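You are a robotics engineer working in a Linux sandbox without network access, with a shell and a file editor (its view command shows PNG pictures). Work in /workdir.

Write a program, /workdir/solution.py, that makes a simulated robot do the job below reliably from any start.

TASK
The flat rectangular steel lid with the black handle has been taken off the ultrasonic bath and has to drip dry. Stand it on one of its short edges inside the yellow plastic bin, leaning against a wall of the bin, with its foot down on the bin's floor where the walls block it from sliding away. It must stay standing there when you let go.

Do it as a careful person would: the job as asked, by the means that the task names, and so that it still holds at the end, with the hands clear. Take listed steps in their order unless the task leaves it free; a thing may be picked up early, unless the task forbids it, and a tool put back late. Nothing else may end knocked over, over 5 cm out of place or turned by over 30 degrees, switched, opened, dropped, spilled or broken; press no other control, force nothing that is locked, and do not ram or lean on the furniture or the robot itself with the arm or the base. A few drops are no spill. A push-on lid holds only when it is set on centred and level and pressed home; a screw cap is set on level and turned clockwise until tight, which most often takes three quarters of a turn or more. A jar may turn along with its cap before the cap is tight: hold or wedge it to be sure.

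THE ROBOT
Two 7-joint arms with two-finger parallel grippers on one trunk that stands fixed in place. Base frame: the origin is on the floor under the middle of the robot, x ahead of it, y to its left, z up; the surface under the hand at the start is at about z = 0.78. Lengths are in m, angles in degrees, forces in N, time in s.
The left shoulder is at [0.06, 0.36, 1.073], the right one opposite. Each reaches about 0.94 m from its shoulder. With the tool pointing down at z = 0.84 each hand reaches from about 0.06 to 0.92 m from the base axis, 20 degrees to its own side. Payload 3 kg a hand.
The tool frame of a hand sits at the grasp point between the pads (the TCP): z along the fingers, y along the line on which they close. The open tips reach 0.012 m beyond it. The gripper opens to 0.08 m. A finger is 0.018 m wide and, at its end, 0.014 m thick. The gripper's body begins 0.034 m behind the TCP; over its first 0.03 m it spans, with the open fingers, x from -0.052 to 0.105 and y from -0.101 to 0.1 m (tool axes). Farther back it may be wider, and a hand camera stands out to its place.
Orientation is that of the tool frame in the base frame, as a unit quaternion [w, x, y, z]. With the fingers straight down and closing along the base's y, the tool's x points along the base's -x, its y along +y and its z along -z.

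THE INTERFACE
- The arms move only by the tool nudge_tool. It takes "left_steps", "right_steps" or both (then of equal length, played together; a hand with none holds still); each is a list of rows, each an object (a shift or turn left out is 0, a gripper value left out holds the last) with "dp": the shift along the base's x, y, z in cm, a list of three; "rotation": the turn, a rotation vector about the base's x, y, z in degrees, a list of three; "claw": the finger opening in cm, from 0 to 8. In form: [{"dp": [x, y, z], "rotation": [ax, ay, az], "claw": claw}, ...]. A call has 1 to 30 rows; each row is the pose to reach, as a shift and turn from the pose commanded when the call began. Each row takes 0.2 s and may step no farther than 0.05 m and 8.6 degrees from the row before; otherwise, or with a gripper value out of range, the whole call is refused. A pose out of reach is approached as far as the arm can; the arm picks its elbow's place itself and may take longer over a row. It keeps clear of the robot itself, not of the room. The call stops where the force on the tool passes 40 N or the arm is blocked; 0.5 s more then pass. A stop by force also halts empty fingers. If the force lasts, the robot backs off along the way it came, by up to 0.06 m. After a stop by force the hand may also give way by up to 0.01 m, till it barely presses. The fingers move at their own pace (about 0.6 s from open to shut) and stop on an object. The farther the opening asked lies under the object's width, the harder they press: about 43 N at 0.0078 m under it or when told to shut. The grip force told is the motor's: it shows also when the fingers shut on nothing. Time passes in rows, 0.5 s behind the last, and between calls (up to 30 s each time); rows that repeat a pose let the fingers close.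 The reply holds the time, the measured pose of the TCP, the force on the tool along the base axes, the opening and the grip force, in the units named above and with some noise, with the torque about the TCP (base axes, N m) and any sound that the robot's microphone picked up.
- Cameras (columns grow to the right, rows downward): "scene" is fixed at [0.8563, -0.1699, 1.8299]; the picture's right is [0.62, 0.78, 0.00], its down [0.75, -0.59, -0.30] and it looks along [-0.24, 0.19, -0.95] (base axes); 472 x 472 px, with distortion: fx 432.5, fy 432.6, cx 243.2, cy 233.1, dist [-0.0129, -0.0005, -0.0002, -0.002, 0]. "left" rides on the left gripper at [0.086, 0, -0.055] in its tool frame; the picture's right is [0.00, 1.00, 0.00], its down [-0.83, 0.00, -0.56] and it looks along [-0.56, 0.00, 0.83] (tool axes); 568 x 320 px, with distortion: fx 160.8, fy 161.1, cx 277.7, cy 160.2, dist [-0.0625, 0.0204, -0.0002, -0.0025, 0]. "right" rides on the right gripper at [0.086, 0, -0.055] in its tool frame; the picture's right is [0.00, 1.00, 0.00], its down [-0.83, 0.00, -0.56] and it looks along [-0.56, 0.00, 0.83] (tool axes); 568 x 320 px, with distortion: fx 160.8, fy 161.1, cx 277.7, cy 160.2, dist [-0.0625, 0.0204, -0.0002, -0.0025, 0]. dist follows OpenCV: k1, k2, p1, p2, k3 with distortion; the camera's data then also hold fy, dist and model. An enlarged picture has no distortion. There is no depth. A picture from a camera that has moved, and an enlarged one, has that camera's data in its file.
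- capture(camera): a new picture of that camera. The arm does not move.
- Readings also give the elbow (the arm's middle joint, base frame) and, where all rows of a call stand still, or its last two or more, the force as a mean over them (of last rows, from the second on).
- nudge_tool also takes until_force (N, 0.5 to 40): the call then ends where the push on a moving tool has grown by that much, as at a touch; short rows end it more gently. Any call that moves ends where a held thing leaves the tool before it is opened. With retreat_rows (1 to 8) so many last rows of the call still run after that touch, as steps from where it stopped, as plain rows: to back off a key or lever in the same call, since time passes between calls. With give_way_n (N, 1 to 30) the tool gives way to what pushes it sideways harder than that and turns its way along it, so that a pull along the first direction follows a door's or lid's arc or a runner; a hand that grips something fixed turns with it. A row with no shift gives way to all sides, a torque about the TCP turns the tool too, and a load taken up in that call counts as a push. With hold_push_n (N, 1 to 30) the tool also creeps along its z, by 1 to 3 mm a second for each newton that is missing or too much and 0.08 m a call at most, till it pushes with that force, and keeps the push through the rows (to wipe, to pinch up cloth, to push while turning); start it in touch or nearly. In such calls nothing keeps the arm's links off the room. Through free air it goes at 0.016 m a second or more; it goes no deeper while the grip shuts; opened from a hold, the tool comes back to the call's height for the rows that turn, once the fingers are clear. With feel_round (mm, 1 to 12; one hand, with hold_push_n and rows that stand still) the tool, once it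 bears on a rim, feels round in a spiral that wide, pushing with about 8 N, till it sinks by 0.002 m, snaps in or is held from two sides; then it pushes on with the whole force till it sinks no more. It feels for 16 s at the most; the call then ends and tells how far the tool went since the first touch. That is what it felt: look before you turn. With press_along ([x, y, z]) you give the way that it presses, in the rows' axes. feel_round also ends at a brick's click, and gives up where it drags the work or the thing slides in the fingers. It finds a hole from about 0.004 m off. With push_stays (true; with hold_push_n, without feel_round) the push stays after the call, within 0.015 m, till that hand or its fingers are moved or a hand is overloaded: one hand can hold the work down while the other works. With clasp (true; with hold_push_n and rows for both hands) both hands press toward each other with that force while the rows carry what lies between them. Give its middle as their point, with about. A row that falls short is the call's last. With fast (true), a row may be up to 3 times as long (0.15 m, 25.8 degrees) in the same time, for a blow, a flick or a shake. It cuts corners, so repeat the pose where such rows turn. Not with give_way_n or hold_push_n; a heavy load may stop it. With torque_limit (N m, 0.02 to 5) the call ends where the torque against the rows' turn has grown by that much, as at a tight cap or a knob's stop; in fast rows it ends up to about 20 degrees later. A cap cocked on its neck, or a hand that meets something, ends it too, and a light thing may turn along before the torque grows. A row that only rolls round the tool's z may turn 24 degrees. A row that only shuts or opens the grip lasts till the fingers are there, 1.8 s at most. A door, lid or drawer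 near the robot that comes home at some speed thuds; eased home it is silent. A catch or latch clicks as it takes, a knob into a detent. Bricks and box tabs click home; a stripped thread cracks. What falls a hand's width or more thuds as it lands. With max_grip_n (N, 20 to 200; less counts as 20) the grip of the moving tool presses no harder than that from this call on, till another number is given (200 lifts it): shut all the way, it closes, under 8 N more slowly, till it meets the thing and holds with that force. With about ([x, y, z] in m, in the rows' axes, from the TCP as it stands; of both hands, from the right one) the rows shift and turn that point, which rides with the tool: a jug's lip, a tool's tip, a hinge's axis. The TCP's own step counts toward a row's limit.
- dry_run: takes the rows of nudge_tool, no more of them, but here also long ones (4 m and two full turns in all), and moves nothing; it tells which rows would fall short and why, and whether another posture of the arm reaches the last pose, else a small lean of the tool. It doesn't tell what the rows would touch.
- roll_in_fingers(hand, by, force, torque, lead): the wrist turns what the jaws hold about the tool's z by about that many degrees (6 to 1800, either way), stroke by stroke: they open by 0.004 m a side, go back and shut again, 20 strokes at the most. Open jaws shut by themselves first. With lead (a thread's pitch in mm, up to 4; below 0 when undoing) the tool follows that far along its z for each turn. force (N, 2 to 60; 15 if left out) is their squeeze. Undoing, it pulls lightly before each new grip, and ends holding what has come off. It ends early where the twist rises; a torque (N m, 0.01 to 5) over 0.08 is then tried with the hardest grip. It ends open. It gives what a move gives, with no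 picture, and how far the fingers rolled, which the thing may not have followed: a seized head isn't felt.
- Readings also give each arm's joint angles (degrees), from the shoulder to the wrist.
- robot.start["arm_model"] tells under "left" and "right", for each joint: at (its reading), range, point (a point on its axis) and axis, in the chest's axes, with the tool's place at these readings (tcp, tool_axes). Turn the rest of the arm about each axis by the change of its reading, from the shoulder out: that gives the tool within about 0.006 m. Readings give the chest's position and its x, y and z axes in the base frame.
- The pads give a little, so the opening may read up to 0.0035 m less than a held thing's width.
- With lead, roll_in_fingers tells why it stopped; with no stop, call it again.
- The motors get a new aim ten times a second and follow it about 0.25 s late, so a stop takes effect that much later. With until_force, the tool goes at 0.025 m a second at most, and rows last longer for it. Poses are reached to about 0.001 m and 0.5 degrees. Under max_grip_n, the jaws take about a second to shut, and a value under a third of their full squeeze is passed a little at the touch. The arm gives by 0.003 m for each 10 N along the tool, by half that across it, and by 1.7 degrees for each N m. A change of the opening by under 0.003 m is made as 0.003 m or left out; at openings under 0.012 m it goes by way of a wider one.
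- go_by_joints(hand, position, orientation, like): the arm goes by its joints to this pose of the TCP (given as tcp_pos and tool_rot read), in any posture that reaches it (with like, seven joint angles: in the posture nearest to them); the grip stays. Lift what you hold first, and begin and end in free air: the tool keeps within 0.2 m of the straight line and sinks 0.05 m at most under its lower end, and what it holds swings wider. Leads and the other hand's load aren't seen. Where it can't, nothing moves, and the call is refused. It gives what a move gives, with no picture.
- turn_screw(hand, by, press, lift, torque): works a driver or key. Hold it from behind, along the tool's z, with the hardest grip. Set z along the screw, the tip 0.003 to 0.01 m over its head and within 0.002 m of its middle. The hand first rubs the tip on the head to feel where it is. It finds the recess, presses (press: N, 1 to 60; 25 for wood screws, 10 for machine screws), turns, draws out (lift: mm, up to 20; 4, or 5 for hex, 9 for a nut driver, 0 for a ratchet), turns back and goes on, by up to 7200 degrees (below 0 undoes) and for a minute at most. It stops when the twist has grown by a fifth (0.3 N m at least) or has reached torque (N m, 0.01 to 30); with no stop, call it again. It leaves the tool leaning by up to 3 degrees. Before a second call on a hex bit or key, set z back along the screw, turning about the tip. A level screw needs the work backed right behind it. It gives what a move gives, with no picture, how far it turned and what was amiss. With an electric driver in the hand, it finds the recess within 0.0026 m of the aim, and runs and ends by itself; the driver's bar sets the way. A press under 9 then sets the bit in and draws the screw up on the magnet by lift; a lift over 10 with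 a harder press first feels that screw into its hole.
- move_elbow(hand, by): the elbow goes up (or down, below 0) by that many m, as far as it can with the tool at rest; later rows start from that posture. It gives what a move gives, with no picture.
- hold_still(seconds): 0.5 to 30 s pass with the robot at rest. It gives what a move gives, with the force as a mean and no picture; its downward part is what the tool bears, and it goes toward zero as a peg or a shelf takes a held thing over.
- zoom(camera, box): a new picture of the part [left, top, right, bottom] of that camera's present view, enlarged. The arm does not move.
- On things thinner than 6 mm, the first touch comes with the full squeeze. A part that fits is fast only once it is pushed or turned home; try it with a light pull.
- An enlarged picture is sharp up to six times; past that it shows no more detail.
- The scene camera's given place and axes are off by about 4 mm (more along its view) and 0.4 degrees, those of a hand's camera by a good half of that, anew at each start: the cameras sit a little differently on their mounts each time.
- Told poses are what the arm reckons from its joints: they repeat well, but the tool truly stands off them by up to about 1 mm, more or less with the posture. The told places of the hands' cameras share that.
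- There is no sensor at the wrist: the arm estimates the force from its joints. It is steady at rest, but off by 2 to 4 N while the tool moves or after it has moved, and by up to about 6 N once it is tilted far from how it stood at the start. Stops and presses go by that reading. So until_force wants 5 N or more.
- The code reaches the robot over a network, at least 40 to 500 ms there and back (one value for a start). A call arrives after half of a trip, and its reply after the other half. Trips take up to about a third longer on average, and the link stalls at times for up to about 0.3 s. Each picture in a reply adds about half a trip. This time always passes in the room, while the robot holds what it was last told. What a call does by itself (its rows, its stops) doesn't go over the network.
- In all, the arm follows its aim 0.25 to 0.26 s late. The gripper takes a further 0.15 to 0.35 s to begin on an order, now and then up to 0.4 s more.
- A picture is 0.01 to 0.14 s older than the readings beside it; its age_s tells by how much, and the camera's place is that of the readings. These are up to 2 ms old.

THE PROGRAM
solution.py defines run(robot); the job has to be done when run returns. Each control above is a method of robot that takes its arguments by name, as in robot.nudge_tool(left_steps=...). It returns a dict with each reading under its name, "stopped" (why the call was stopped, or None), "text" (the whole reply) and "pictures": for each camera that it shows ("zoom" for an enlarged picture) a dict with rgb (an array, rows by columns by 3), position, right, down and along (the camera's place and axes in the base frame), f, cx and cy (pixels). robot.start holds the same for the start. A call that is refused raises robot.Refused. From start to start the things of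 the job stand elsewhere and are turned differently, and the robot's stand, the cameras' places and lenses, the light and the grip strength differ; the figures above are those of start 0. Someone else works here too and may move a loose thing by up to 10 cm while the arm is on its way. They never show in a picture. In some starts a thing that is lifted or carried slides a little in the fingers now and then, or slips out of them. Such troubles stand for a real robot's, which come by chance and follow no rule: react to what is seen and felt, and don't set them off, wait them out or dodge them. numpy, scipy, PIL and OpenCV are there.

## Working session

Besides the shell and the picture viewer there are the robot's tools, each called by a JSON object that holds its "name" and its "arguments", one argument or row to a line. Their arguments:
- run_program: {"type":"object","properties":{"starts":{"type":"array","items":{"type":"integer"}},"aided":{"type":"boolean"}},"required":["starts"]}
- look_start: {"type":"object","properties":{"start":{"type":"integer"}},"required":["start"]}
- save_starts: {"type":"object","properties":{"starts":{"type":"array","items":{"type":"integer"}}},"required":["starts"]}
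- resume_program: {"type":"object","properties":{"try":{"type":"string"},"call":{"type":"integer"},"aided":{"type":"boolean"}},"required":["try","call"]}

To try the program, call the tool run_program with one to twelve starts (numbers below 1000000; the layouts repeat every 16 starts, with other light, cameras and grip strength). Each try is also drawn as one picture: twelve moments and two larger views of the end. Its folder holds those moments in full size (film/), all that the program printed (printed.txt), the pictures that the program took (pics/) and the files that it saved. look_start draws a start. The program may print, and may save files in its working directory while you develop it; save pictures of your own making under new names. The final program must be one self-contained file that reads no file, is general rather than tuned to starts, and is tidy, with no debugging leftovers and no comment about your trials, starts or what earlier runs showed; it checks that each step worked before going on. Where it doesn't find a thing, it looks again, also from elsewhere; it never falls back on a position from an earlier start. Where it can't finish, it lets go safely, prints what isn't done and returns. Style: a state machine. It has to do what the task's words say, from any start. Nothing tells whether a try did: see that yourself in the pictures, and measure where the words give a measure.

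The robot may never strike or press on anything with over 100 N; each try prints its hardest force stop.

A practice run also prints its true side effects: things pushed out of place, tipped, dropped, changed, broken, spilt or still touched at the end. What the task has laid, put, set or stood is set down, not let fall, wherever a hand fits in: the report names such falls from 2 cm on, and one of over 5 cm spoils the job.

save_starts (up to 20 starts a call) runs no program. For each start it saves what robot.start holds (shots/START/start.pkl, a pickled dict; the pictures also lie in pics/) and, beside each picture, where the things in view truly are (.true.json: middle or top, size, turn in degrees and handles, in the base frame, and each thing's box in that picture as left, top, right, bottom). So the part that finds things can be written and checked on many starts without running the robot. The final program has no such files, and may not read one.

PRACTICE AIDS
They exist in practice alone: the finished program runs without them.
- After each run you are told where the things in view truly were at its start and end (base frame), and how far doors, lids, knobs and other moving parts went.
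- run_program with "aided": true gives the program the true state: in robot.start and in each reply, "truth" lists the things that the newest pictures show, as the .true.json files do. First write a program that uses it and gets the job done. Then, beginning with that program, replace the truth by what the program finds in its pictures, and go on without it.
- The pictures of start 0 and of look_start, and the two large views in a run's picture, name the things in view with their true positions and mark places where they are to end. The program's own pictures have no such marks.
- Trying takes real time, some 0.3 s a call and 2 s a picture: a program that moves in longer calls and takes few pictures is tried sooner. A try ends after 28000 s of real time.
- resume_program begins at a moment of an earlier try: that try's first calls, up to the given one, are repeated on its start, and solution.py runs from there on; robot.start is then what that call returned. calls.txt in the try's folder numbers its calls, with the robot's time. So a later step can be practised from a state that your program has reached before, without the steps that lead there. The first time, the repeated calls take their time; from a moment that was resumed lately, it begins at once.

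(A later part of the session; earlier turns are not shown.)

{"name": "run_program", "arguments": {
  "starts": [2012,2013,2014,2015,2016,2017,2018,2019,2020,2021,2022,2023]
}}

```text
start 2012: the program ran to its end; ended at 100 s after 70 calls; force stops 0; side effects: none; picture: runs/034_start2012/film.png
truly, at the start (base frame, m): bath lid middle [0.739, 0.288, 0.796], turned 3.0 degrees; parts bin middle [0.759, 0.036, 0.842], turned 128.0 degrees; lab beaker middle [0.78, 0.47, 0.827], turned -90.0 degrees
truly, at the end (base frame, m): bath lid middle [0.8, 0.066, 0.916], turned 80.0 degrees; parts bin middle [0.765, 0.043, 0.842], turned 126.0 degrees; valve spring middle [0.722, -0.306, 0.805], turned -90.0 degrees; valve spring middle [0.722, -0.348, 0.805], turned -50.0 degrees; valve spring middle [0.722, -0.39, 0.805], turned -10.0 degrees; valve spring middle [0.722, -0.432, 0.805], turned 30.0 degrees
truly, parts that move: measure button slides from 0 (shut) to 4 (open) mm: -0 at the start, -0 to -0 on the way, -0 at the end; tester probe slides from 0 (shut) to 110 (open) mm: 0 at the start, 0 to 0 on the way, 0 at the end; rinse water lever turns from 0 (shut) to 80 (open) degrees: 0 at the start, 0 to 0 on the way, 0 at the end; air valve lever turns from 0 (shut) to 90 (open) degrees: 0 at the start, 0 to 0 on the way, 0 at the end; air pressure selector turns from -45 (shut) to 45 (open) degrees: 45 at the start, 45 to 45 on the way, 45 at the end
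Done: the lid leans in the bin, 11 degrees from upright.

start 2013: the program ran to its end; ended at 91 s after 69 calls; force stops 0; side effects: none; picture: runs/034_start2013/film.png
truly, at the start (base frame, m): bath lid middle [0.791, 0.061, 0.796], turned -4.0 degrees; parts bin middle [0.833, -0.168, 0.842], turned 76.0 degrees
truly, at the end (base frame, m): bath lid middle [0.881, -0.182, 0.915], turned 29.0 degrees; parts bin middle [0.844, -0.168, 0.842], turned 74.0 degrees; valve spring middle [0.744, -0.38, 0.805], turned -90.0 degrees
truly, parts that move: air pressure selector turns from -45 (shut) to 45 (open) degrees: 45 at the start, 45 to 45 on the way, 45 at the end; air valve lever turns from 0 (shut) to 90 (open) degrees: 0 at the start, 0 to 0 on the way, 0 at the end; tester probe slides from 0 (shut) to 110 (open) mm: 0 at the start, 0 to 0 on the way, 0 at the end; measure button slides from 0 (shut) to 4 (open) mm: -0 at the start, -0 to -0 on the way, -0 at the end; blow-off hood turns from 0 (shut) to 105 (open) degrees: -0 at the start, -0 to -0 on the way, -0 at the end; blow-off stop button slides from 0 (shut) to 4 (open) mm: -0 at the start, -0 to -0 on the way, -0 at the end; blow-off start button slides from 0 (shut) to 4 (open) mm: -0 at the start, -0 to -0 on the way, -0 at the end
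Done: the lid leans in the bin, 12 degrees from upright.

start 2014: the program ran to its end; ended at 113 s after 70 calls; force stops 0; side effects: none; picture: runs/034_start2014/film.png
truly, at the start (base frame, m): bath lid middle [0.724, 0.26, 0.796], turned -125.0 degrees; parts bin middle [0.812, -0.071, 0.842], turned 143.0 degrees; lab beaker middle [0.78, 0.52, 0.827], turned -90.0 degrees; valve spring middle [0.722, -0.309, 0.805], turned -90.0 degrees
truly, at the end (base frame, m): bath lid middle [0.845, -0.033, 0.916], turned -85.0 degrees; parts bin middle [0.817, -0.065, 0.842], turned 141.0 degrees; valve spring middle [0.722, -0.309, 0.805], turned -90.0 degrees; valve spring middle [0.722, -0.351, 0.805], turned -50.0 degrees; valve spring middle [0.722, -0.393, 0.805], turned -10.0 degrees
truly, parts that move: measure button slides from 0 (shut) to 4 (open) mm: -0 at the start, -0 to -0 on the way, -0 at the end; tester probe slides from 0 (shut) to 110 (open) mm: 0 at the start, 0 to 0 on the way, 0 at the end; air valve lever turns from 0 (shut) to 90 (open) degrees: 0 at the start, 0 to 0 on the way, 0 at the end; blow-off hood turns from 0 (shut) to 105 (open) degrees: -0 at the start, -0 to -0 on the way, -0 at the end; air pressure selector turns from -45 (shut) to 45 (open) degrees: 45 at the start, 45 to 45 on the way, 45 at the end; blow-off stop button slides from 0 (shut) to 4 (open) mm: -0 at the start, -0 to -0 on the way, -0 at the end
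Done: the lid leans in the bin, 11 degrees from upright.

start 2015: the program ran to its end; ended at 85 s after 70 calls; force stops 0; side effects: none; picture: runs/034_start2015/film.png
truly, at the start (base frame, m): bath lid middle [0.801, 0.275, 0.796], turned 31.0 degrees; parts bin middle [0.881, -0.017, 0.842], turned -81.0 degrees; valve spring middle [0.772, -0.229, 0.805], turned -90.0 degrees; valve spring middle [0.772, -0.271, 0.805], turned -50.0 degrees
truly, at the end (base frame, m): bath lid middle [0.929, -0.009, 0.915], turned -34.0 degrees; parts bin middle [0.892, -0.02, 0.842], turned -79.0 degrees
truly, parts that move: measure button slides from 0 (shut) to 4 (open) mm: -0 at the start, -0 to -0 on the way, -0 at the end; tester probe slides from 0 (shut) to 110 (open) mm: 0 at the start, 0 to 0 on the way, 0 at the end; air valve lever turns from 0 (shut) to 90 (open) degrees: 0 at the start, 0 to 0 on the way, 0 at the end; blow-off hood turns from 0 (shut) to 105 (open) degrees: -0 at the start, -0 to -0 on the way, -0 at the end; air pressure selector turns from -45 (shut) to 45 (open) degrees: 45 at the start, 45 to 45 on the way, 45 at the end; blow-off stop button slides from 0 (shut) to 4 (open) mm: -0 at the start, -0 to -0 on the way, -0 at the end
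Done: the lid leans in the bin, 12 degrees from upright.

start 2016: the program ran to its end; ended at 89 s after 70 calls; force stops 0; side effects: none; picture: runs/034_start2016/film.png
truly, at the start (base frame, m): bath lid middle [0.763, 0.251, 0.796], turned -154.0 degrees; parts bin middle [0.744, -0.153, 0.842], turned 51.0 degrees; valve spring middle [0.722, -0.35, 0.805], turned -90.0 degrees; valve spring middle [0.722, -0.392, 0.805], turned -50.0 degrees; engine valve middle [0.78, -0.35, 0.835], turned -90.0 degrees; engine valve middle [0.78, -0.392, 0.835], turned -90.0 degrees; valve spring middle [0.722, -0.434, 0.805], turned -10.0 degrees; engine valve middle [0.78, -0.434, 0.835], turned -90.0 degrees; valve spring middle [0.722, -0.476, 0.805], turned 30.0 degrees; long steel tray middle [0.75, -0.45, 0.791], turned -90.0 degrees; engine valve middle [0.78, -0.476, 0.835], turned -90.0 degrees
truly, at the end (base frame, m): bath lid middle [0.704, -0.126, 0.915], turned -82.0 degrees; parts bin middle [0.737, -0.149, 0.842], turned 52.0 degrees; valve spring middle [0.722, -0.35, 0.805], turned -90.0 degrees; valve spring middle [0.722, -0.392, 0.805], turned -50.0 degrees; valve spring middle [0.722, -0.434, 0.805], turned -10.0 degrees
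truly, parts that move: tester probe slides from 0 (shut) to 110 (open) mm: 0 at the start, 0 to 0 on the way, 0 at the end; air valve lever turns from 0 (shut) to 90 (open) degrees: 0 at the start, 0 to 0 on the way, 0 at the end; rinse water lever turns from 0 (shut) to 80 (open) degrees: 0 at the start, 0 to 0 on the way, 0 at the end; measure button slides from 0 (shut) to 4 (open) mm: -0 at the start, -0 to -0 on the way, -0 at the end; blow-off hood turns from 0 (shut) to 105 (open) degrees: -0 at the start, -0 to -0 on the way, -0 at the end; air pressure selector turns from -45 (shut) to 45 (open) degrees: 45 at the start, 45 to 45 on the way, 45 at the end
Done: the lid leans in the bin, 11 degrees from upright.

start 2017: the program ran to its end; ended at 111 s after 70 calls; force stops 0; side effects: none; picture: runs/034_start2017/film.png
truly, at the start (base frame, m): bath lid middle [0.829, 0.206, 0.796], turned 113.0 degrees; parts bin middle [0.854, -0.134, 0.842], turned 45.0 degrees; valve spring middle [0.722, -0.416, 0.805], turned -90.0 degrees
truly, at the end (base frame, m): bath lid middle [0.824, -0.102, 0.915], turned 91.0 degrees; parts bin middle [0.854, -0.125, 0.842], turned 47.0 degrees; valve spring middle [0.722, -0.416, 0.805], turned -90.0 degrees
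truly, parts that move: measure button slides from 0 (shut) to 4 (open) mm: -0 at the start, -0 to -0 on the way, -0 at the end; air valve lever turns from 0 (shut) to 90 (open) degrees: 0 at the start, 0 to 0 on the way, 0 at the end; tester probe slides from 0 (shut) to 110 (open) mm: 0 at the start, 0 to 0 on the way, 0 at the end; air pressure selector turns from -45 (shut) to 45 (open) degrees: 45 at the start, 45 to 45 on the way, 45 at the end; blow-off hood turns from 0 (shut) to 105 (open) degrees: -0 at the start, -0 to -0 on the way, -0 at the end; blow-off stop button slides from 0 (shut) to 4 (open) mm: -0 at the start, -0 to -0 on the way, -0 at the end; blow-off start button slides from 0 (shut) to 4 (open) mm: -0 at the start, -0 to -0 on the way, -0 at the end
Done: the lid leans in the bin, 13 degrees from upright.

start 2018: the program ran to its end; ended at 92 s after 70 calls; force stops 0; side effects: none; picture: runs/034_start2018/film.png
truly, at the start (base frame, m): bath lid middle [0.895, 0.192, 0.796], turned -6.0 degrees; parts bin middle [0.854, -0.095, 0.842], turned 76.0 degrees; valve spring middle [0.67, -0.33, 0.805], turned -90.0 degrees; valve spring middle [0.67, -0.372, 0.805], turned -50.0 degrees; engine valve middle [0.728, -0.33, 0.835], turned -90.0 degrees; valve spring middle [0.67, -0.414, 0.805], turned -10.0 degrees; engine valve middle [0.728, -0.372, 0.835], turned -90.0 degrees
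truly, at the end (base frame, m): bath lid middle [0.898, -0.107, 0.916], turned -57.0 degrees; parts bin middle [0.855, -0.098, 0.842], turned 77.0 degrees; valve spring middle [0.67, -0.33, 0.805], turned -90.0 degrees; valve spring middle [0.67, -0.372, 0.805], turned -50.0 degrees; valve spring middle [0.67, -0.414, 0.805], turned -10.0 degrees; engine valve middle [0.728, -0.33, 0.835], turned -90.0 degrees; engine valve middle [0.728, -0.372, 0.835], turned -90.0 degrees; valve spring middle [0.67, -0.456, 0.805], turned 30.0 degrees; engine valve middle [0.728, -0.414, 0.835], turned -90.0 degrees
truly, parts that move: measure button slides from 0 (shut) to 4 (open) mm: -0 at the start, -0 to -0 on the way, -0 at the end; air valve lever turns from 0 (shut) to 90 (open) degrees: 0 at the start, 0 to 0 on the way, 0 at the end; tester probe slides from 0 (shut) to 110 (open) mm: 0 at the start, 0 to 0 on the way, 0 at the end; air pressure selector turns from -45 (shut) to 45 (open) degrees: 45 at the start, 45 to 45 on the way, 45 at the end; blow-off hood turns from 0 (shut) to 105 (open) degrees: -0 at the start, -0 to -0 on the way, -0 at the end; blow-off stop button slides from 0 (shut) to 4 (open) mm: -0 at the start, -0 to -0 on the way, -0 at the end; blow-off start button slides from 0 (shut) to 4 (open) mm: -0 at the start, -0 to -0 on the way, -0 at the end
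Done: the lid leans in the bin, 11 degrees from upright.

start 2019: the program ran to its end; ended at 118 s after 85 calls; force stops 0; side effects: none; picture: runs/034_start2019/film.png
truly, at the start (base frame, m): bath lid middle [0.741, 0.333, 0.796], turned -6.0 degrees; parts bin middle [0.82, -0.016, 0.842], turned 140.0 degrees; valve spring middle [0.722, -0.22, 0.805], turned -90.0 degrees; valve spring middle [0.722, -0.262, 0.805], turned -50.0 degrees; engine valve middle [0.78, -0.22, 0.835], turned -90.0 degrees; valve spring middle [0.722, -0.304, 0.805], turned -10.0 degrees; engine valve middle [0.78, -0.262, 0.835], turned -90.0 degrees; valve spring middle [0.722, -0.346, 0.805], turned 30.0 degrees; engine valve middle [0.78, -0.304, 0.835], turned -90.0 degrees
truly, at the end (base frame, m): bath lid middle [0.848, 0.02, 0.916], turned 93.0 degrees; parts bin middle [0.819, -0.01, 0.842], turned 139.0 degrees; valve spring middle [0.722, -0.262, 0.805], turned -50.0 degrees; valve spring middle [0.722, -0.304, 0.805], turned -10.0 degrees; valve spring middle [0.722, -0.22, 0.805], turned -90.0 degrees; valve spring middle [0.722, -0.346, 0.805], turned 30.0 degrees
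truly, parts that move: measure button slides from 0 (shut) to 4 (open) mm: -0 at the start, -0 to -0 on the way, -0 at the end; tester probe slides from 0 (shut) to 110 (open) mm: 0 at the start, 0 to 0 on the way, 0 at the end; air valve lever turns from 0 (shut) to 90 (open) degrees: 0 at the start, 0 to 0 on the way, 0 at the end; blow-off hood turns from 0 (shut) to 105 (open) degrees: -0 at the start, -0 to -0 on the way, -0 at the end; air pressure selector turns from -45 (shut) to 45 (open) degrees: 45 at the start, 45 to 45 on the way, 45 at the end
Setback in grasp: the lid is no longer where it lay
Done: the lid leans in the bin, 11 degrees from upright.

start 2020: the program ran to its end; ended at 108 s after 85 calls; force stops 0; side effects: none; picture: runs/034_start2020/film.png
truly, at the start (base frame, m): bath lid middle [0.742, 0.259, 0.796], turned -96.0 degrees; parts bin middle [0.808, -0.105, 0.842], turned -111.0 degrees; valve spring middle [0.722, -0.282, 0.805], turned -90.0 degrees; valve spring middle [0.722, -0.324, 0.805], turned -50.0 degrees; engine valve middle [0.78, -0.282, 0.835], turned -90.0 degrees; valve spring middle [0.722, -0.366, 0.805], turned -10.0 degrees; engine valve middle [0.78, -0.324, 0.835], turned -90.0 degrees; valve spring middle [0.722, -0.408, 0.805], turned 30.0 degrees
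truly, at the end (base frame, m): bath lid middle [0.852, -0.126, 0.915], turned -160.0 degrees; parts bin middle [0.817, -0.107, 0.842], turned -115.0 degrees; valve spring middle [0.722, -0.282, 0.805], turned -90.0 degrees; valve spring middle [0.722, -0.324, 0.805], turned -50.0 degrees; valve spring middle [0.722, -0.366, 0.805], turned -10.0 degrees; valve spring middle [0.722, -0.408, 0.805], turned 30.0 degrees
truly, parts that move: measure button slides from 0 (shut) to 4 (open) mm: -0 at the start, -0 to -0 on the way, -0 at the end; tester probe slides from 0 (shut) to 110 (open) mm: 0 at the start, 0 to 0 on the way, 0 at the end; air valve lever turns from 0 (shut) to 90 (open) degrees: 0 at the start, 0 to 0 on the way, 0 at the end; air pressure selector turns from -45 (shut) to 45 (open) degrees: 45 at the start, 45 to 45 on the way, 45 at the end; blow-off hood turns from 0 (shut) to 105 (open) degrees: -0 at the start, -0 to -0 on the way, -0 at the end; blow-off stop button slides from 0 (shut) to 4 (open) mm: -0 at the start, -0 to -0 on the way, -0 at the end; blow-off start button slides from 0 (shut) to 4 (open) mm: -0 at the start, -0 to -0 on the way, -0 at the end
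Setback in grasp: the lid is no longer where it lay
Done: the lid leans in the bin, 12 degrees from upright.

start 2021: the program ran to its end; ended at 130 s after 85 calls; force stops 0; side effects: none; picture: runs/034_start2021/film.png
truly, at the start (base frame, m): bath lid middle [0.766, 0.263, 0.796], turned -26.0 degrees; parts bin middle [0.865, -0.022, 0.842], turned 106.0 degrees
truly, at the end (base frame, m): bath lid middle [0.91, -0.007, 0.916], turned -121.0 degrees; parts bin middle [0.868, -0.016, 0.842], turned 105.0 degrees; valve spring middle [0.722, -0.279, 0.805], turned -90.0 degrees; valve spring middle [0.722, -0.321, 0.805], turned -50.0 degrees; valve spring middle [0.722, -0.363, 0.805], turned -10.0 degrees; valve spring middle [0.722, -0.405, 0.805], turned 30.0 degrees
truly, parts that move: tester probe slides from 0 (shut) to 110 (open) mm: 0 at the start, 0 to 0 on the way, 0 at the end; rinse water lever turns from 0 (shut) to 80 (open) degrees: 0 at the start, 0 to 0 on the way, 0 at the end; air valve lever turns from 0 (shut) to 90 (open) degrees: 0 at the start, 0 to 0 on the way, 0 at the end; measure button slides from 0 (shut) to 4 (open) mm: -0 at the start, -0 to -0 on the way, -0 at the end; blow-off hood turns from 0 (shut) to 105 (open) degrees: -0 at the start, -0 to -0 on the way, -0 at the end; air pressure selector turns from -45 (shut) to 45 (open) degrees: 45 at the start, 45 to 45 on the way, 45 at the end
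Setback in grasp: the lid is no longer where it lay
Done: the lid leans in the bin, 11 degrees from upright.

start 2022: the program ran to its end; ended at 97 s after 70 calls; force stops 0; side effects: none; picture: runs/034_start2022/film.png
truly, at the start (base frame, m): bath lid middle [0.707, 0.297, 0.796], turned -3.0 degrees; parts bin middle [0.732, 0.05, 0.842], turned 107.0 degrees; valve spring middle [0.672, -0.227, 0.805], turned -90.0 degrees; engine valve middle [0.73, -0.227, 0.835], turned -90.0 degrees; valve spring middle [0.672, -0.269, 0.805], turned -50.0 degrees; engine valve middle [0.73, -0.269, 0.835], turned -90.0 degrees; valve spring middle [0.672, -0.311, 0.805], turned -10.0 degrees
truly, at the end (base frame, m): bath lid middle [0.78, 0.064, 0.916], turned 58.0 degrees; parts bin middle [0.739, 0.055, 0.842], turned 104.0 degrees; valve spring middle [0.672, -0.269, 0.805], turned -50.0 degrees; valve spring middle [0.672, -0.311, 0.805], turned -10.0 degrees; valve spring middle [0.672, -0.227, 0.805], turned -90.0 degrees; valve spring middle [0.672, -0.353, 0.805], turned 30.0 degrees; engine valve middle [0.73, -0.269, 0.835], turned -90.0 degrees; engine valve middle [0.73, -0.311, 0.835], turned -90.0 degrees; engine valve middle [0.73, -0.227, 0.835], turned -90.0 degrees; engine valve middle [0.73, -0.353, 0.835], turned -90.0 degrees; long steel tray middle [0.7, -0.327, 0.791], turned -90.0 degrees
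truly, parts that move: measure button slides from 0 (shut) to 4 (open) mm: -0 at the start, -0 to -0 on the way, -0 at the end; tester probe slides from 0 (shut) to 110 (open) mm: 0 at the start, 0 to 0 on the way, 0 at the end; air valve lever turns from 0 (shut) to 90 (open) degrees: 0 at the start, 0 to 0 on the way, 0 at the end; rinse water lever turns from 0 (shut) to 80 (open) degrees: 0 at the start, 0 to 0 on the way, 0 at the end; air pressure selector turns from -45 (shut) to 45 (open) degrees: 45 at the start, 45 to 45 on the way, 45 at the end; blow-off hood turns from 0 (shut) to 105 (open) degrees: -0 at the start, -0 to -0 on the way, -0 at the end
Done: the lid leans in the bin, 11 degrees from upright.

start 2023: the program ran to its end; ended at 114 s after 70 calls; force stops 0; side effects: none; picture: runs/034_start2023/film.png
truly, at the start (base frame, m): bath lid middle [0.874, 0.094, 0.796], turned 10.0 degrees; parts bin middle [0.802, -0.139, 0.842], turned 92.0 degrees; valve spring middle [0.684, -0.38, 0.805], turned -90.0 degrees; valve spring middle [0.684, -0.422, 0.805], turned -50.0 degrees; engine valve middle [0.742, -0.38, 0.835], turned -90.0 degrees; engine valve middle [0.742, -0.422, 0.835], turned -90.0 degrees; valve spring middle [0.684, -0.464, 0.805], turned -10.0 degrees; engine valve middle [0.742, -0.464, 0.835], turned -90.0 degrees; valve spring middle [0.684, -0.506, 0.805], turned 30.0 degrees; engine valve middle [0.742, -0.506, 0.835], turned -90.0 degrees
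truly, at the end (base frame, m): bath lid middle [0.85, -0.14, 0.916], turned 44.0 degrees; parts bin middle [0.808, -0.138, 0.842], turned 90.0 degrees; valve spring middle [0.684, -0.38, 0.805], turned -90.0 degrees; valve spring middle [0.684, -0.422, 0.805], turned -50.0 degrees; engine valve middle [0.742, -0.38, 0.835], turned -90.0 degrees; valve spring middle [0.684, -0.464, 0.805], turned -10.0 degrees
truly, parts that move: air valve lever turns from 0 (shut) to 90 (open) degrees: 0 at the start, 0 to 0 on the way, 0 at the end; air pressure selector turns from -45 (shut) to 45 (open) degrees: 45 at the start, 45 to 45 on the way, 45 at the end; tester probe slides from 0 (shut) to 110 (open) mm: 0 at the start, 0 to 0 on the way, 0 at the end; blow-off hood turns from 0 (shut) to 105 (open) degrees: -0 at the start, -0 to -0 on the way, -0 at the end; measure button slides from 0 (shut) to 4 (open) mm: -0 at the start, -0 to -0 on the way, -0 at the end; blow-off stop button slides from 0 (shut) to 4 (open) mm: -0 at the start, -0 to -0 on the way, -0 at the end; blow-off start button slides from 0 (shut) to 4 (open) mm: -0 at the start, -0 to -0 on the way, -0 at the end
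Done: the lid leans in the bin, 11 degrees from upright.
```

View /workdir/runs/034_start2019/film.png

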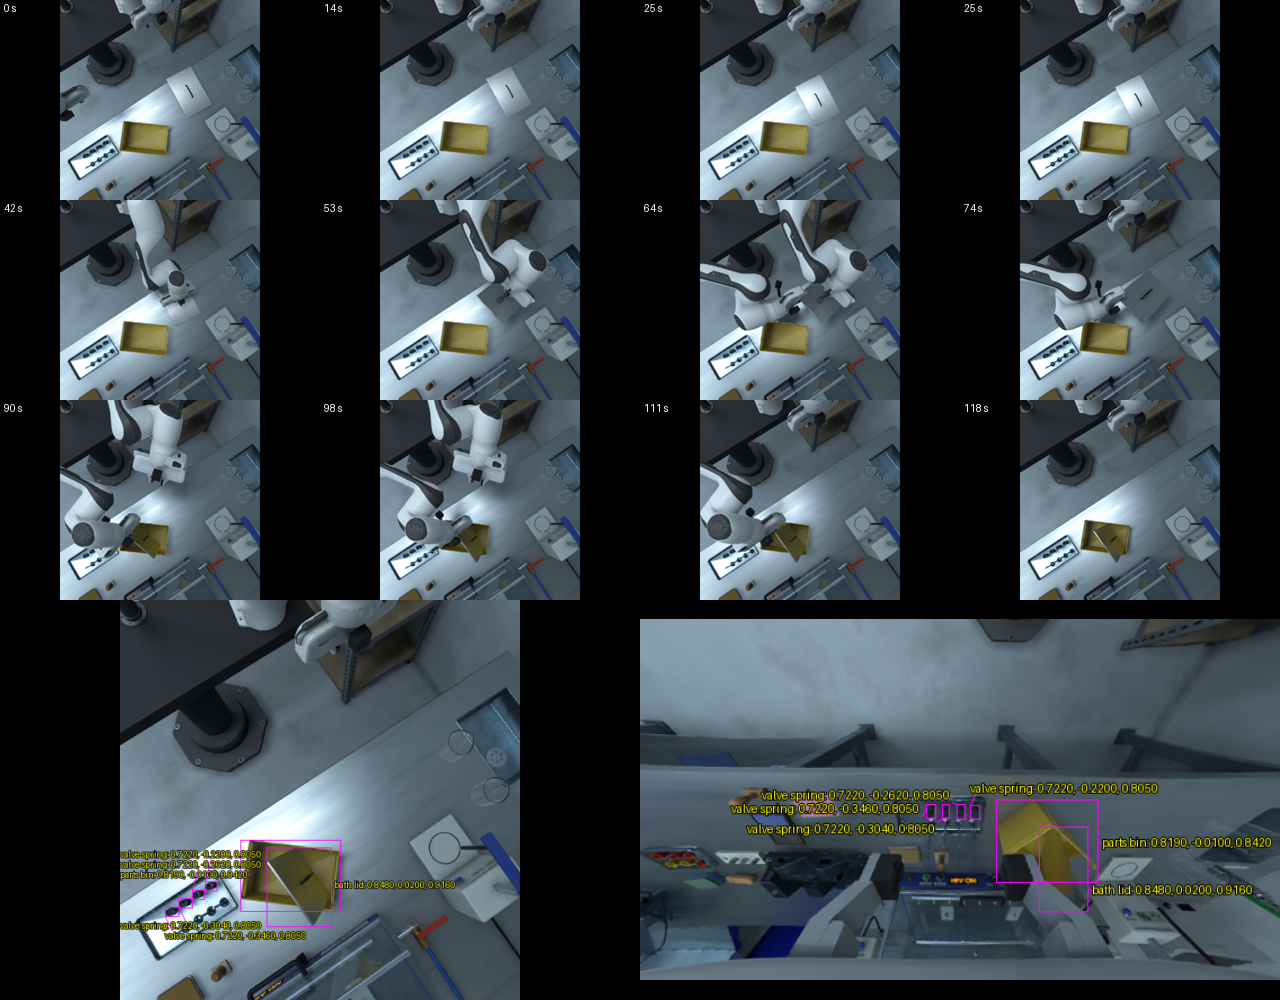

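{"name": "run_program", "arguments": {
  "starts": [2024,2025,2026,2027,2028,2029,2030,2031,2032,2033,2034,2035]
}}

```text
start 2024: the program ran to its end; ended at 94 s after 70 calls; force stops 0; side effects: none; picture: runs/035_start2024/film.png
truly, at the start (base frame, m): bath lid middle [0.723, 0.248, 0.796], turned -68.0 degrees; parts bin middle [0.825, -0.113, 0.842], turned -10.0 degrees; valve spring middle [0.722, -0.286, 0.805], turned -90.0 degrees
truly, at the end (base frame, m): bath lid middle [0.816, -0.161, 0.915], turned 125.0 degrees; parts bin middle [0.827, -0.126, 0.842], turned -11.0 degrees; valve spring middle [0.722, -0.286, 0.805], turned -90.0 degrees; valve spring middle [0.722, -0.328, 0.805], turned -50.0 degrees; valve spring middle [0.722, -0.37, 0.805], turned -10.0 degrees; valve spring middle [0.722, -0.412, 0.805], turned 30.0 degrees
truly, parts that move: tester probe slides from 0 (shut) to 110 (open) mm: 0 at the start, 0 to 0 on the way, 0 at the end; air valve lever turns from 0 (shut) to 90 (open) degrees: 0 at the start, 0 to 0 on the way, 0 at the end; rinse water lever turns from 0 (shut) to 80 (open) degrees: 0 at the start, 0 to 0 on the way, 0 at the end; measure button slides from 0 (shut) to 4 (open) mm: -0 at the start, -0 to -0 on the way, -0 at the end; blow-off hood turns from 0 (shut) to 105 (open) degrees: -0 at the start, -0 to -0 on the way, -0 at the end; air pressure selector turns from -45 (shut) to 45 (open) degrees: 45 at the start, 45 to 45 on the way, 45 at the end; blow-off stop button slides from 0 (shut) to 4 (open) mm: -0 at the start, -0 to -0 on the way, -0 at the end
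Done: the lid leans in the bin, 12 degrees from upright.

start 2025: the program ran to its end; ended at 127 s after 70 calls; force stops 0; side effects: none; picture: runs/035_start2025/film.png
truly, at the start (base frame, m): bath lid middle [0.677, 0.088, 0.796], turned -4.0 degrees; parts bin middle [0.755, -0.162, 0.842], turned 171.0 degrees; valve spring middle [0.672, -0.349, 0.805], turned -90.0 degrees; valve spring middle [0.672, -0.391, 0.805], turned -50.0 degrees; tester probe middle [0.977, 0.33, 1.089], slid to 0.0 (shut 0.0, open 0.11); valve spring middle [0.672, -0.433, 0.805], turned -10.0 degrees; engine valve middle [0.73, -0.349, 0.835], turned -90.0 degrees; engine valve middle [0.73, -0.391, 0.835], turned -90.0 degrees; valve spring middle [0.672, -0.475, 0.805], turned 30.0 degrees; engine valve middle [0.73, -0.433, 0.835], turned -90.0 degrees
truly, at the end (base frame, m): bath lid middle [0.759, -0.114, 0.916], turned -143.0 degrees; parts bin middle [0.755, -0.155, 0.842], turned 171.0 degrees; valve spring middle [0.672, -0.349, 0.805], turned -90.0 degrees; valve spring middle [0.672, -0.391, 0.805], turned -50.0 degrees; valve spring middle [0.672, -0.433, 0.805], turned -10.0 degrees; engine valve middle [0.73, -0.349, 0.835], turned -90.0 degrees; engine valve middle [0.73, -0.391, 0.835], turned -90.0 degrees; valve spring middle [0.672, -0.475, 0.805], turned 30.0 degrees; engine valve middle [0.73, -0.433, 0.835], turned -90.0 degrees
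truly, parts that move: tester probe slides from 0 (shut) to 110 (open) mm: 0 at the start, 0 to 0 on the way, 0 at the end; air pressure selector turns from -45 (shut) to 45 (open) degrees: 45 at the start, 45 to 45 on the way, 45 at the end; air valve lever turns from 0 (shut) to 90 (open) degrees: 0 at the start, 0 to 0 on the way, 0 at the end; measure button slides from 0 (shut) to 4 (open) mm: -0 at the start, -0 to -0 on the way, -0 at the end; blow-off hood turns from 0 (shut) to 105 (open) degrees: -0 at the start, -0 to -0 on the way, -0 at the end; blow-off start button slides from 0 (shut) to 4 (open) mm: -0 at the start, -0 to -0 on the way, -0 at the end
Done: the lid leans in the bin, 11 degrees from upright.

start 2026: the program ran to its end; ended at 88 s after 70 calls; force stops 0; side effects: none; picture: runs/035_start2026/film.png
truly, at the start (base frame, m): bath lid middle [0.881, 0.151, 0.796], turned -53.0 degrees; parts bin middle [0.775, -0.167, 0.842], turned 175.0 degrees
truly, at the end (base frame, m): bath lid middle [0.778, -0.12, 0.916], turned -138.0 degrees; parts bin middle [0.777, -0.162, 0.842], turned 176.0 degrees
truly, parts that move: air valve lever turns from 0 (shut) to 90 (open) degrees: 0 at the start, 0 to 0 on the way, 0 at the end; tester probe slides from 0 (shut) to 110 (open) mm: 0 at the start, 0 to 0 on the way, 0 at the end; air pressure selector turns from -45 (shut) to 45 (open) degrees: 45 at the start, 45 to 45 on the way, 45 at the end; measure button slides from 0 (shut) to 4 (open) mm: -0 at the start, -0 to -0 on the way, -0 at the end; blow-off hood turns from 0 (shut) to 105 (open) degrees: -0 at the start, -0 to -0 on the way, -0 at the end; blow-off stop button slides from 0 (shut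) to 4 (open) mm: -0 at the start, -0 to -0 on the way, -0 at the end
Done: the lid leans in the bin, 11 degrees from upright.

start 2027: the program ran to its end; ended at 86 s after 70 calls; force stops 0; side effects: none; picture: runs/035_start2027/film.png
truly, at the start (base frame, m): bath lid middle [0.803, 0.274, 0.796], turned -60.0 degrees; parts bin middle [0.924, -0.033, 0.842], turned -132.0 degrees; valve spring middle [0.772, -0.279, 0.805], turned -90.0 degrees; valve spring middle [0.772, -0.321, 0.805], turned -50.0 degrees; engine valve middle [0.83, -0.279, 0.835], turned -90.0 degrees; lab beaker middle [0.83, 0.52, 0.827], turned -90.0 degrees; valve spring middle [0.772, -0.363, 0.805], turned -10.0 degrees; engine valve middle [0.83, -0.321, 0.835], turned -90.0 degrees
truly, at the end (base frame, m): bath lid middle [0.883, -0.004, 0.915], turned -84.0 degrees; parts bin middle [0.916, -0.029, 0.842], turned -130.0 degrees
truly, parts that move: measure button slides from 0 (shut) to 4 (open) mm: -0 at the start, -0 to -0 on the way, -0 at the end; tester probe slides from 0 (shut) to 110 (open) mm: 0 at the start, 0 to 0 on the way, 0 at the end; air valve lever turns from 0 (shut) to 90 (open) degrees: 0 at the start, 0 to 0 on the way, 0 at the end; blow-off hood turns from 0 (shut) to 105 (open) degrees: -0 at the start, -0 to -0 on the way, -0 at the end; air pressure selector turns from -45 (shut) to 45 (open) degrees: 45 at the start, 45 to 45 on the way, 45 at the end
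Done: the lid leans in the bin, 12 degrees from upright.

start 2028: the program ran to its end; ended at 159 s after 90 calls; force stops 0; side effects: none; picture: runs/035_start2028/film.png
truly, at the start (base frame, m): bath lid middle [0.739, 0.288, 0.796], turned 3.0 degrees; parts bin middle [0.759, 0.036, 0.842], turned 128.0 degrees; valve spring middle [0.722, -0.306, 0.805], turned -90.0 degrees; lab beaker middle [0.78, 0.47, 0.827], turned -90.0 degrees
truly, at the end (base frame, m): bath lid middle [0.799, 0.063, 0.916], turned 81.0 degrees; parts bin middle [0.763, 0.039, 0.842], turned 127.0 degrees; valve spring middle [0.722, -0.306, 0.805], turned -90.0 degrees; valve spring middle [0.722, -0.348, 0.805], turned -50.0 degrees; valve spring middle [0.722, -0.39, 0.805], turned -10.0 degrees; valve spring middle [0.722, -0.432, 0.805], turned 30.0 degrees
truly, parts that move: tester probe slides from 0 (shut) to 110 (open) mm: 0 at the start, 0 to 0 on the way, 0 at the end; rinse water lever turns from 0 (shut) to 80 (open) degrees: 0 at the start, 0 to 0 on the way, 0 at the end; air valve lever turns from 0 (shut) to 90 (open) degrees: 0 at the start, 0 to 0 on the way, 0 at the end; measure button slides from 0 (shut) to 4 (open) mm: -0 at the start, -0 to -0 on the way, -0 at the end; air pressure selector turns from -45 (shut) to 45 (open) degrees: 45 at the start, 45 to 45 on the way, 45 at the end
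Setback in grasp: the handle is not between the fingers
Done: the lid leans in the bin, 11 degrees from upright.

start 2029: the program ran to its end; ended at 103 s after 70 calls; force stops 0; side effects: none; picture: runs/035_start2029/film.png
truly, at the start (base frame, m): bath lid middle [0.791, 0.061, 0.796], turned -4.0 degrees; parts bin middle [0.833, -0.168, 0.842], turned 76.0 degrees; valve spring middle [0.744, -0.38, 0.805], turned -90.0 degrees; valve spring middle [0.744, -0.422, 0.805], turned -50.0 degrees; valve spring middle [0.744, -0.464, 0.805], turned -10.0 degrees; engine valve middle [0.802, -0.38, 0.835], turned -90.0 degrees; engine valve middle [0.802, -0.422, 0.835], turned -90.0 degrees; valve spring middle [0.744, -0.506, 0.805], turned 30.0 degrees; engine valve middle [0.802, -0.464, 0.835], turned -90.0 degrees; lab beaker middle [0.83, 0.52, 0.827], turned -90.0 degrees
truly, at the end (base frame, m): bath lid middle [0.87, -0.173, 0.914], turned 30.0 degrees; parts bin middle [0.845, -0.157, 0.842], turned 71.0 degrees; valve spring middle [0.744, -0.38, 0.805], turned -90.0 degrees
truly, parts that move: air pressure selector turns from -45 (shut) to 45 (open) degrees: 45 at the start, 45 to 45 on the way, 45 at the end; air valve lever turns from 0 (shut) to 90 (open) degrees: 0 at the start, 0 to 0 on the way, 0 at the end; tester probe slides from 0 (shut) to 110 (open) mm: 0 at the start, 0 to 0 on the way, 0 at the end; measure button slides from 0 (shut) to 4 (open) mm: -0 at the start, -0 to -0 on the way, -0 at the end; blow-off hood turns from 0 (shut) to 105 (open) degrees: -0 at the start, -0 to -0 on the way, -0 at the end; blow-off stop button slides from 0 (shut) to 4 (open) mm: -0 at the start, -0 to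 -0 on the way, -0 at the end; blow-off start button slides from 0 (shut) to 4 (open) mm: -0 at the start, -0 to -0 on the way, -0 at the end
Done: the lid leans in the bin, 17 degrees from upright.

start 2030: the program ran to its end; ended at 168 s after 113 calls; force stops 0; side effects: none; picture: runs/035_start2030/film.png
truly, at the start (base frame, m): bath lid middle [0.724, 0.26, 0.796], turned -125.0 degrees; parts bin middle [0.812, -0.071, 0.842], turned 143.0 degrees; valve spring middle [0.722, -0.309, 0.805], turned -90.0 degrees; valve spring middle [0.722, -0.351, 0.805], turned -50.0 degrees; engine valve middle [0.78, -0.309, 0.835], turned -90.0 degrees
truly, at the end (base frame, m): bath lid middle [0.838, -0.032, 0.916], turned -171.0 degrees; parts bin middle [0.814, -0.067, 0.842], turned 143.0 degrees; valve spring middle [0.722, -0.309, 0.805], turned -90.0 degrees; valve spring middle [0.722, -0.351, 0.805], turned -50.0 degrees; valve spring middle [0.722, -0.393, 0.805], turned -10.0 degrees
truly, parts that move: tester probe slides from 0 (shut) to 110 (open) mm: 0 at the start, 0 to 0 on the way, 0 at the end; air valve lever turns from 0 (shut) to 90 (open) degrees: 0 at the start, 0 to 0 on the way, 0 at the end; measure button slides from 0 (shut) to 4 (open) mm: -0 at the start, -0 to -0 on the way, -0 at the end; blow-off hood turns from 0 (shut) to 105 (open) degrees: -0 at the start, -0 to -0 on the way, -0 at the end; air pressure selector turns from -45 (shut) to 45 (open) degrees: 45 at the start, 45 to 45 on the way, 45 at the end
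Setback in grasp: the lid is no longer where it lay
Setback in lift: the left hand did not arrive: stopped in row 11 (left hand): the held thing left the tool; the commanded pose is now the measured one
Done: the lid leans in the bin, 11 degrees from upright.

start 2031: the program ran to its end; ended at 108 s after 70 calls; force stops 0; side effects: none; picture: runs/035_start2031/film.png
truly, at the start (base frame, m): bath lid middle [0.801, 0.275, 0.796], turned 31.0 degrees; parts bin middle [0.881, -0.017, 0.842], turned -81.0 degrees; valve spring middle [0.772, -0.229, 0.805], turned -90.0 degrees; valve spring middle [0.772, -0.271, 0.805], turned -50.0 degrees; engine valve middle [0.83, -0.229, 0.835], turned -90.0 degrees; valve spring middle [0.772, -0.313, 0.805], turned -10.0 degrees; engine valve middle [0.83, -0.271, 0.835], turned -90.0 degrees; valve spring middle [0.772, -0.355, 0.805], turned 30.0 degrees; engine valve middle [0.83, -0.313, 0.835], turned -90.0 degrees; long steel tray middle [0.8, -0.329, 0.791], turned -90.0 degrees; engine valve middle [0.83, -0.355, 0.835], turned -90.0 degrees; lab beaker middle [0.83, 0.52, 0.827], turned -90.0 degrees
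truly, at the end (base frame, m): bath lid middle [0.926, -0.008, 0.916], turned -34.0 degrees; parts bin middle [0.884, -0.017, 0.842], turned -81.0 degrees
truly, parts that move: measure button slides from 0 (shut) to 4 (open) mm: -0 at the start, -0 to -0 on the way, -0 at the end; tester probe slides from 0 (shut) to 110 (open) mm: 0 at the start, 0 to 0 on the way, 0 at the end; air valve lever turns from 0 (shut) to 90 (open) degrees: 0 at the start, 0 to 0 on the way, 0 at the end; blow-off hood turns from 0 (shut) to 105 (open) degrees: -0 at the start, -0 to -0 on the way, -0 at the end; air pressure selector turns from -45 (shut) to 45 (open) degrees: 45 at the start, 45 to 45 on the way, 45 at the end
Done: the lid leans in the bin, 11 degrees from upright.

start 2032: the program ran to its end; ended at 104 s after 70 calls; force stops 0; side effects: none; picture: runs/035_start2032/film.png
truly, at the start (base frame, m): bath lid middle [0.763, 0.251, 0.796], turned -154.0 degrees; parts bin middle [0.744, -0.153, 0.842], turned 51.0 degrees; valve spring middle [0.722, -0.35, 0.805], turned -90.0 degrees; valve spring middle [0.722, -0.392, 0.805], turned -50.0 degrees; engine valve middle [0.78, -0.35, 0.835], turned -90.0 degrees; valve spring middle [0.722, -0.434, 0.805], turned -10.0 degrees; engine valve middle [0.78, -0.392, 0.835], turned -90.0 degrees; engine valve middle [0.78, -0.434, 0.835], turned -90.0 degrees; valve spring middle [0.722, -0.476, 0.805], turned 30.0 degrees; tester probe middle [1.027, 0.28, 1.089], slid to 0.0 (shut 0.0, open 0.11); long steel tray middle [0.75, -0.45, 0.791], turned -90.0 degrees; engine valve middle [0.78, -0.476, 0.835], turned -90.0 degrees
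truly, at the end (base frame, m): bath lid middle [0.707, -0.126, 0.915], turned -83.0 degrees; parts bin middle [0.74, -0.146, 0.842], turned 53.0 degrees; valve spring middle [0.722, -0.35, 0.805], turned -90.0 degrees; valve spring middle [0.722, -0.392, 0.805], turned -50.0 degrees; valve spring middle [0.722, -0.434, 0.805], turned -10.0 degrees
truly, parts that move: tester probe slides from 0 (shut) to 110 (open) mm: 0 at the start, 0 to 0 on the way, 0 at the end; measure button slides from 0 (shut) to 4 (open) mm: -0 at the start, -0 to -0 on the way, -0 at the end; air valve lever turns from 0 (shut) to 90 (open) degrees: 0 at the start, 0 to 0 on the way, 0 at the end; rinse water lever turns from 0 (shut) to 80 (open) degrees: 0 at the start, 0 to 0 on the way, 0 at the end; blow-off hood turns from 0 (shut) to 105 (open) degrees: -0 at the start, -0 to -0 on the way, -0 at the end; air pressure selector turns from -45 (shut) to 45 (open) degrees: 45 at the start, 45 to 45 on the way, 45 at the end
Done: the lid leans in the bin, 13 degrees from upright.

start 2033: the program ran to its end; ended at 125 s after 85 calls; force stops 0; side effects: none; picture: runs/035_start2033/film.png
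truly, at the start (base frame, m): bath lid middle [0.829, 0.206, 0.796], turned 113.0 degrees; parts bin middle [0.854, -0.134, 0.842], turned 45.0 degrees; valve spring middle [0.722, -0.416, 0.805], turned -90.0 degrees; engine valve middle [0.78, -0.416, 0.835], turned -90.0 degrees; valve spring middle [0.722, -0.458, 0.805], turned -50.0 degrees; engine valve middle [0.78, -0.458, 0.835], turned -90.0 degrees; valve spring middle [0.722, -0.5, 0.805], turned -10.0 degrees
truly, at the end (base frame, m): bath lid middle [0.821, -0.103, 0.915], turned 91.0 degrees; parts bin middle [0.852, -0.13, 0.842], turned 46.0 degrees; valve spring middle [0.722, -0.416, 0.805], turned -90.0 degrees
truly, parts that move: air valve lever turns from 0 (shut) to 90 (open) degrees: 0 at the start, 0 to 0 on the way, 0 at the end; tester probe slides from 0 (shut) to 110 (open) mm: 0 at the start, 0 to 0 on the way, 0 at the end; air pressure selector turns from -45 (shut) to 45 (open) degrees: 45 at the start, 45 to 45 on the way, 45 at the end; measure button slides from 0 (shut) to 4 (open) mm: -0 at the start, -0 to -0 on the way, -0 at the end; rinse water lever turns from 0 (shut) to 80 (open) degrees: 0 at the start, 0 to 0 on the way, 0 at the end; blow-off hood turns from 0 (shut) to 105 (open) degrees: -0 at the start, -0 to -0 on the way, -0 at the end; blow-off stop button slides from 0 (shut) to 4 (open) mm: -0 at the start, -0 to -0 on the way, -0 at the end; blow-off start button slides from 0 (shut) to 4 (open) mm: -0 at the start, -0 to -0 on the way, -0 at the end
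Setback in grasp: the lid is no longer where it lay
Done: the lid leans in the bin, 11 degrees from upright.

start 2034: the program ran to its end; ended at 103 s after 70 calls; force stops 0; side effects: none; picture: runs/035_start2034/film.png
truly, at the start (base frame, m): bath lid middle [0.895, 0.192, 0.796], turned -6.0 degrees; parts bin middle [0.854, -0.095, 0.842], turned 76.0 degrees; valve spring middle [0.67, -0.33, 0.805], turned -90.0 degrees; engine valve middle [0.728, -0.33, 0.835], turned -90.0 degrees; valve spring middle [0.67, -0.372, 0.805], turned -50.0 degrees
truly, at the end (base frame, m): bath lid middle [0.9, -0.108, 0.915], turned -57.0 degrees; parts bin middle [0.86, -0.102, 0.842], turned 78.0 degrees; valve spring middle [0.67, -0.33, 0.805], turned -90.0 degrees; valve spring middle [0.67, -0.372, 0.805], turned -50.0 degrees; valve spring middle [0.67, -0.414, 0.805], turned -10.0 degrees; engine valve middle [0.728, -0.33, 0.835], turned -90.0 degrees; engine valve middle [0.728, -0.372, 0.835], turned -90.0 degrees; valve spring middle [0.67, -0.456, 0.805], turned 30.0 degrees; engine valve middle [0.728, -0.414, 0.835], turned -90.0 degrees
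truly, parts that move: air valve lever turns from 0 (shut) to 90 (open) degrees: 0 at the start, 0 to 0 on the way, 0 at the end; tester probe slides from 0 (shut) to 110 (open) mm: 0 at the start, 0 to 0 on the way, 0 at the end; air pressure selector turns from -45 (shut) to 45 (open) degrees: 45 at the start, 45 to 45 on the way, 45 at the end; measure button slides from 0 (shut) to 4 (open) mm: -0 at the start, -0 to -0 on the way, -0 at the end; blow-off hood turns from 0 (shut) to 105 (open) degrees: -0 at the start, -0 to -0 on the way, -0 at the end; blow-off stop button slides from 0 (shut) to 4 (open) mm: -0 at the start, -0 to -0 on the way, -0 at the end; blow-off start button slides from 0 (shut) to 4 (open) mm: -0 at the start, -0 to -0 on the way, -0 at the end
Done: the lid leans in the bin, 10 degrees from upright.

start 2035: the program ran to its end; ended at 123 s after 93 calls; force stops 0; side effects: none; picture: runs/035_start2035/film.png
truly, at the start (base frame, m): bath lid middle [0.741, 0.333, 0.796], turned -6.0 degrees; parts bin middle [0.82, -0.016, 0.842], turned 140.0 degrees; valve spring middle [0.722, -0.22, 0.805], turned -90.0 degrees; valve spring middle [0.722, -0.262, 0.805], turned -50.0 degrees; valve spring middle [0.722, -0.304, 0.805], turned -10.0 degrees; engine valve middle [0.78, -0.22, 0.835], turned -90.0 degrees; engine valve middle [0.78, -0.262, 0.835], turned -90.0 degrees
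truly, at the end (base frame, m): bath lid middle [0.849, 0.022, 0.915], turned -87.0 degrees; parts bin middle [0.82, -0.007, 0.842], turned 139.0 degrees; valve spring middle [0.722, -0.262, 0.805], turned -50.0 degrees; valve spring middle [0.722, -0.304, 0.805], turned -10.0 degrees; valve spring middle [0.722, -0.22, 0.805], turned -90.0 degrees; valve spring middle [0.722, -0.346, 0.805], turned 30.0 degrees
truly, parts that move: measure button slides from 0 (shut) to 4 (open) mm: -0 at the start, -0 to -0 on the way, -0 at the end; tester probe slides from 0 (shut) to 110 (open) mm: 0 at the start, 0 to 0 on the way, 0 at the end; air valve lever turns from 0 (shut) to 90 (open) degrees: 0 at the start, 0 to 0 on the way, 0 at the end; rinse water lever turns from 0 (shut) to 80 (open) degrees: 0 at the start, 0 to 0 on the way, 0 at the end; air pressure selector turns from -45 (shut) to 45 (open) degrees: 45 at the start, 45 to 45 on the way, 45 at the end; blow-off hood turns from 0 (shut) to 105 (open) degrees: -0 at the start, -0 to -0 on the way, -0 at the end; blow-off stop button slides from 0 (shut) to 4 (open) mm: -0 at the start, -0 to -0 on the way, -0 at the end
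Setback in lift: the left hand did not arrive: stopped in row 5 (left hand): the held thing left the tool; the commanded pose is now the measured one
Done: the lid leans in the bin, 12 degrees from upright.
```

```bash
cd /workdir && md5sum solution.py && cat src/*.py | md5sum && wc -l solution.py && ls runs | tail -5
```

```text
a42f2914579f5f1410c7ee8fc71cd1a6  solution.py
a42f2914579f5f1410c7ee8fc71cd1a6  -
1523 solution.py
035_start2031
035_start2032
035_start2033
035_start2034
035_start2035
```

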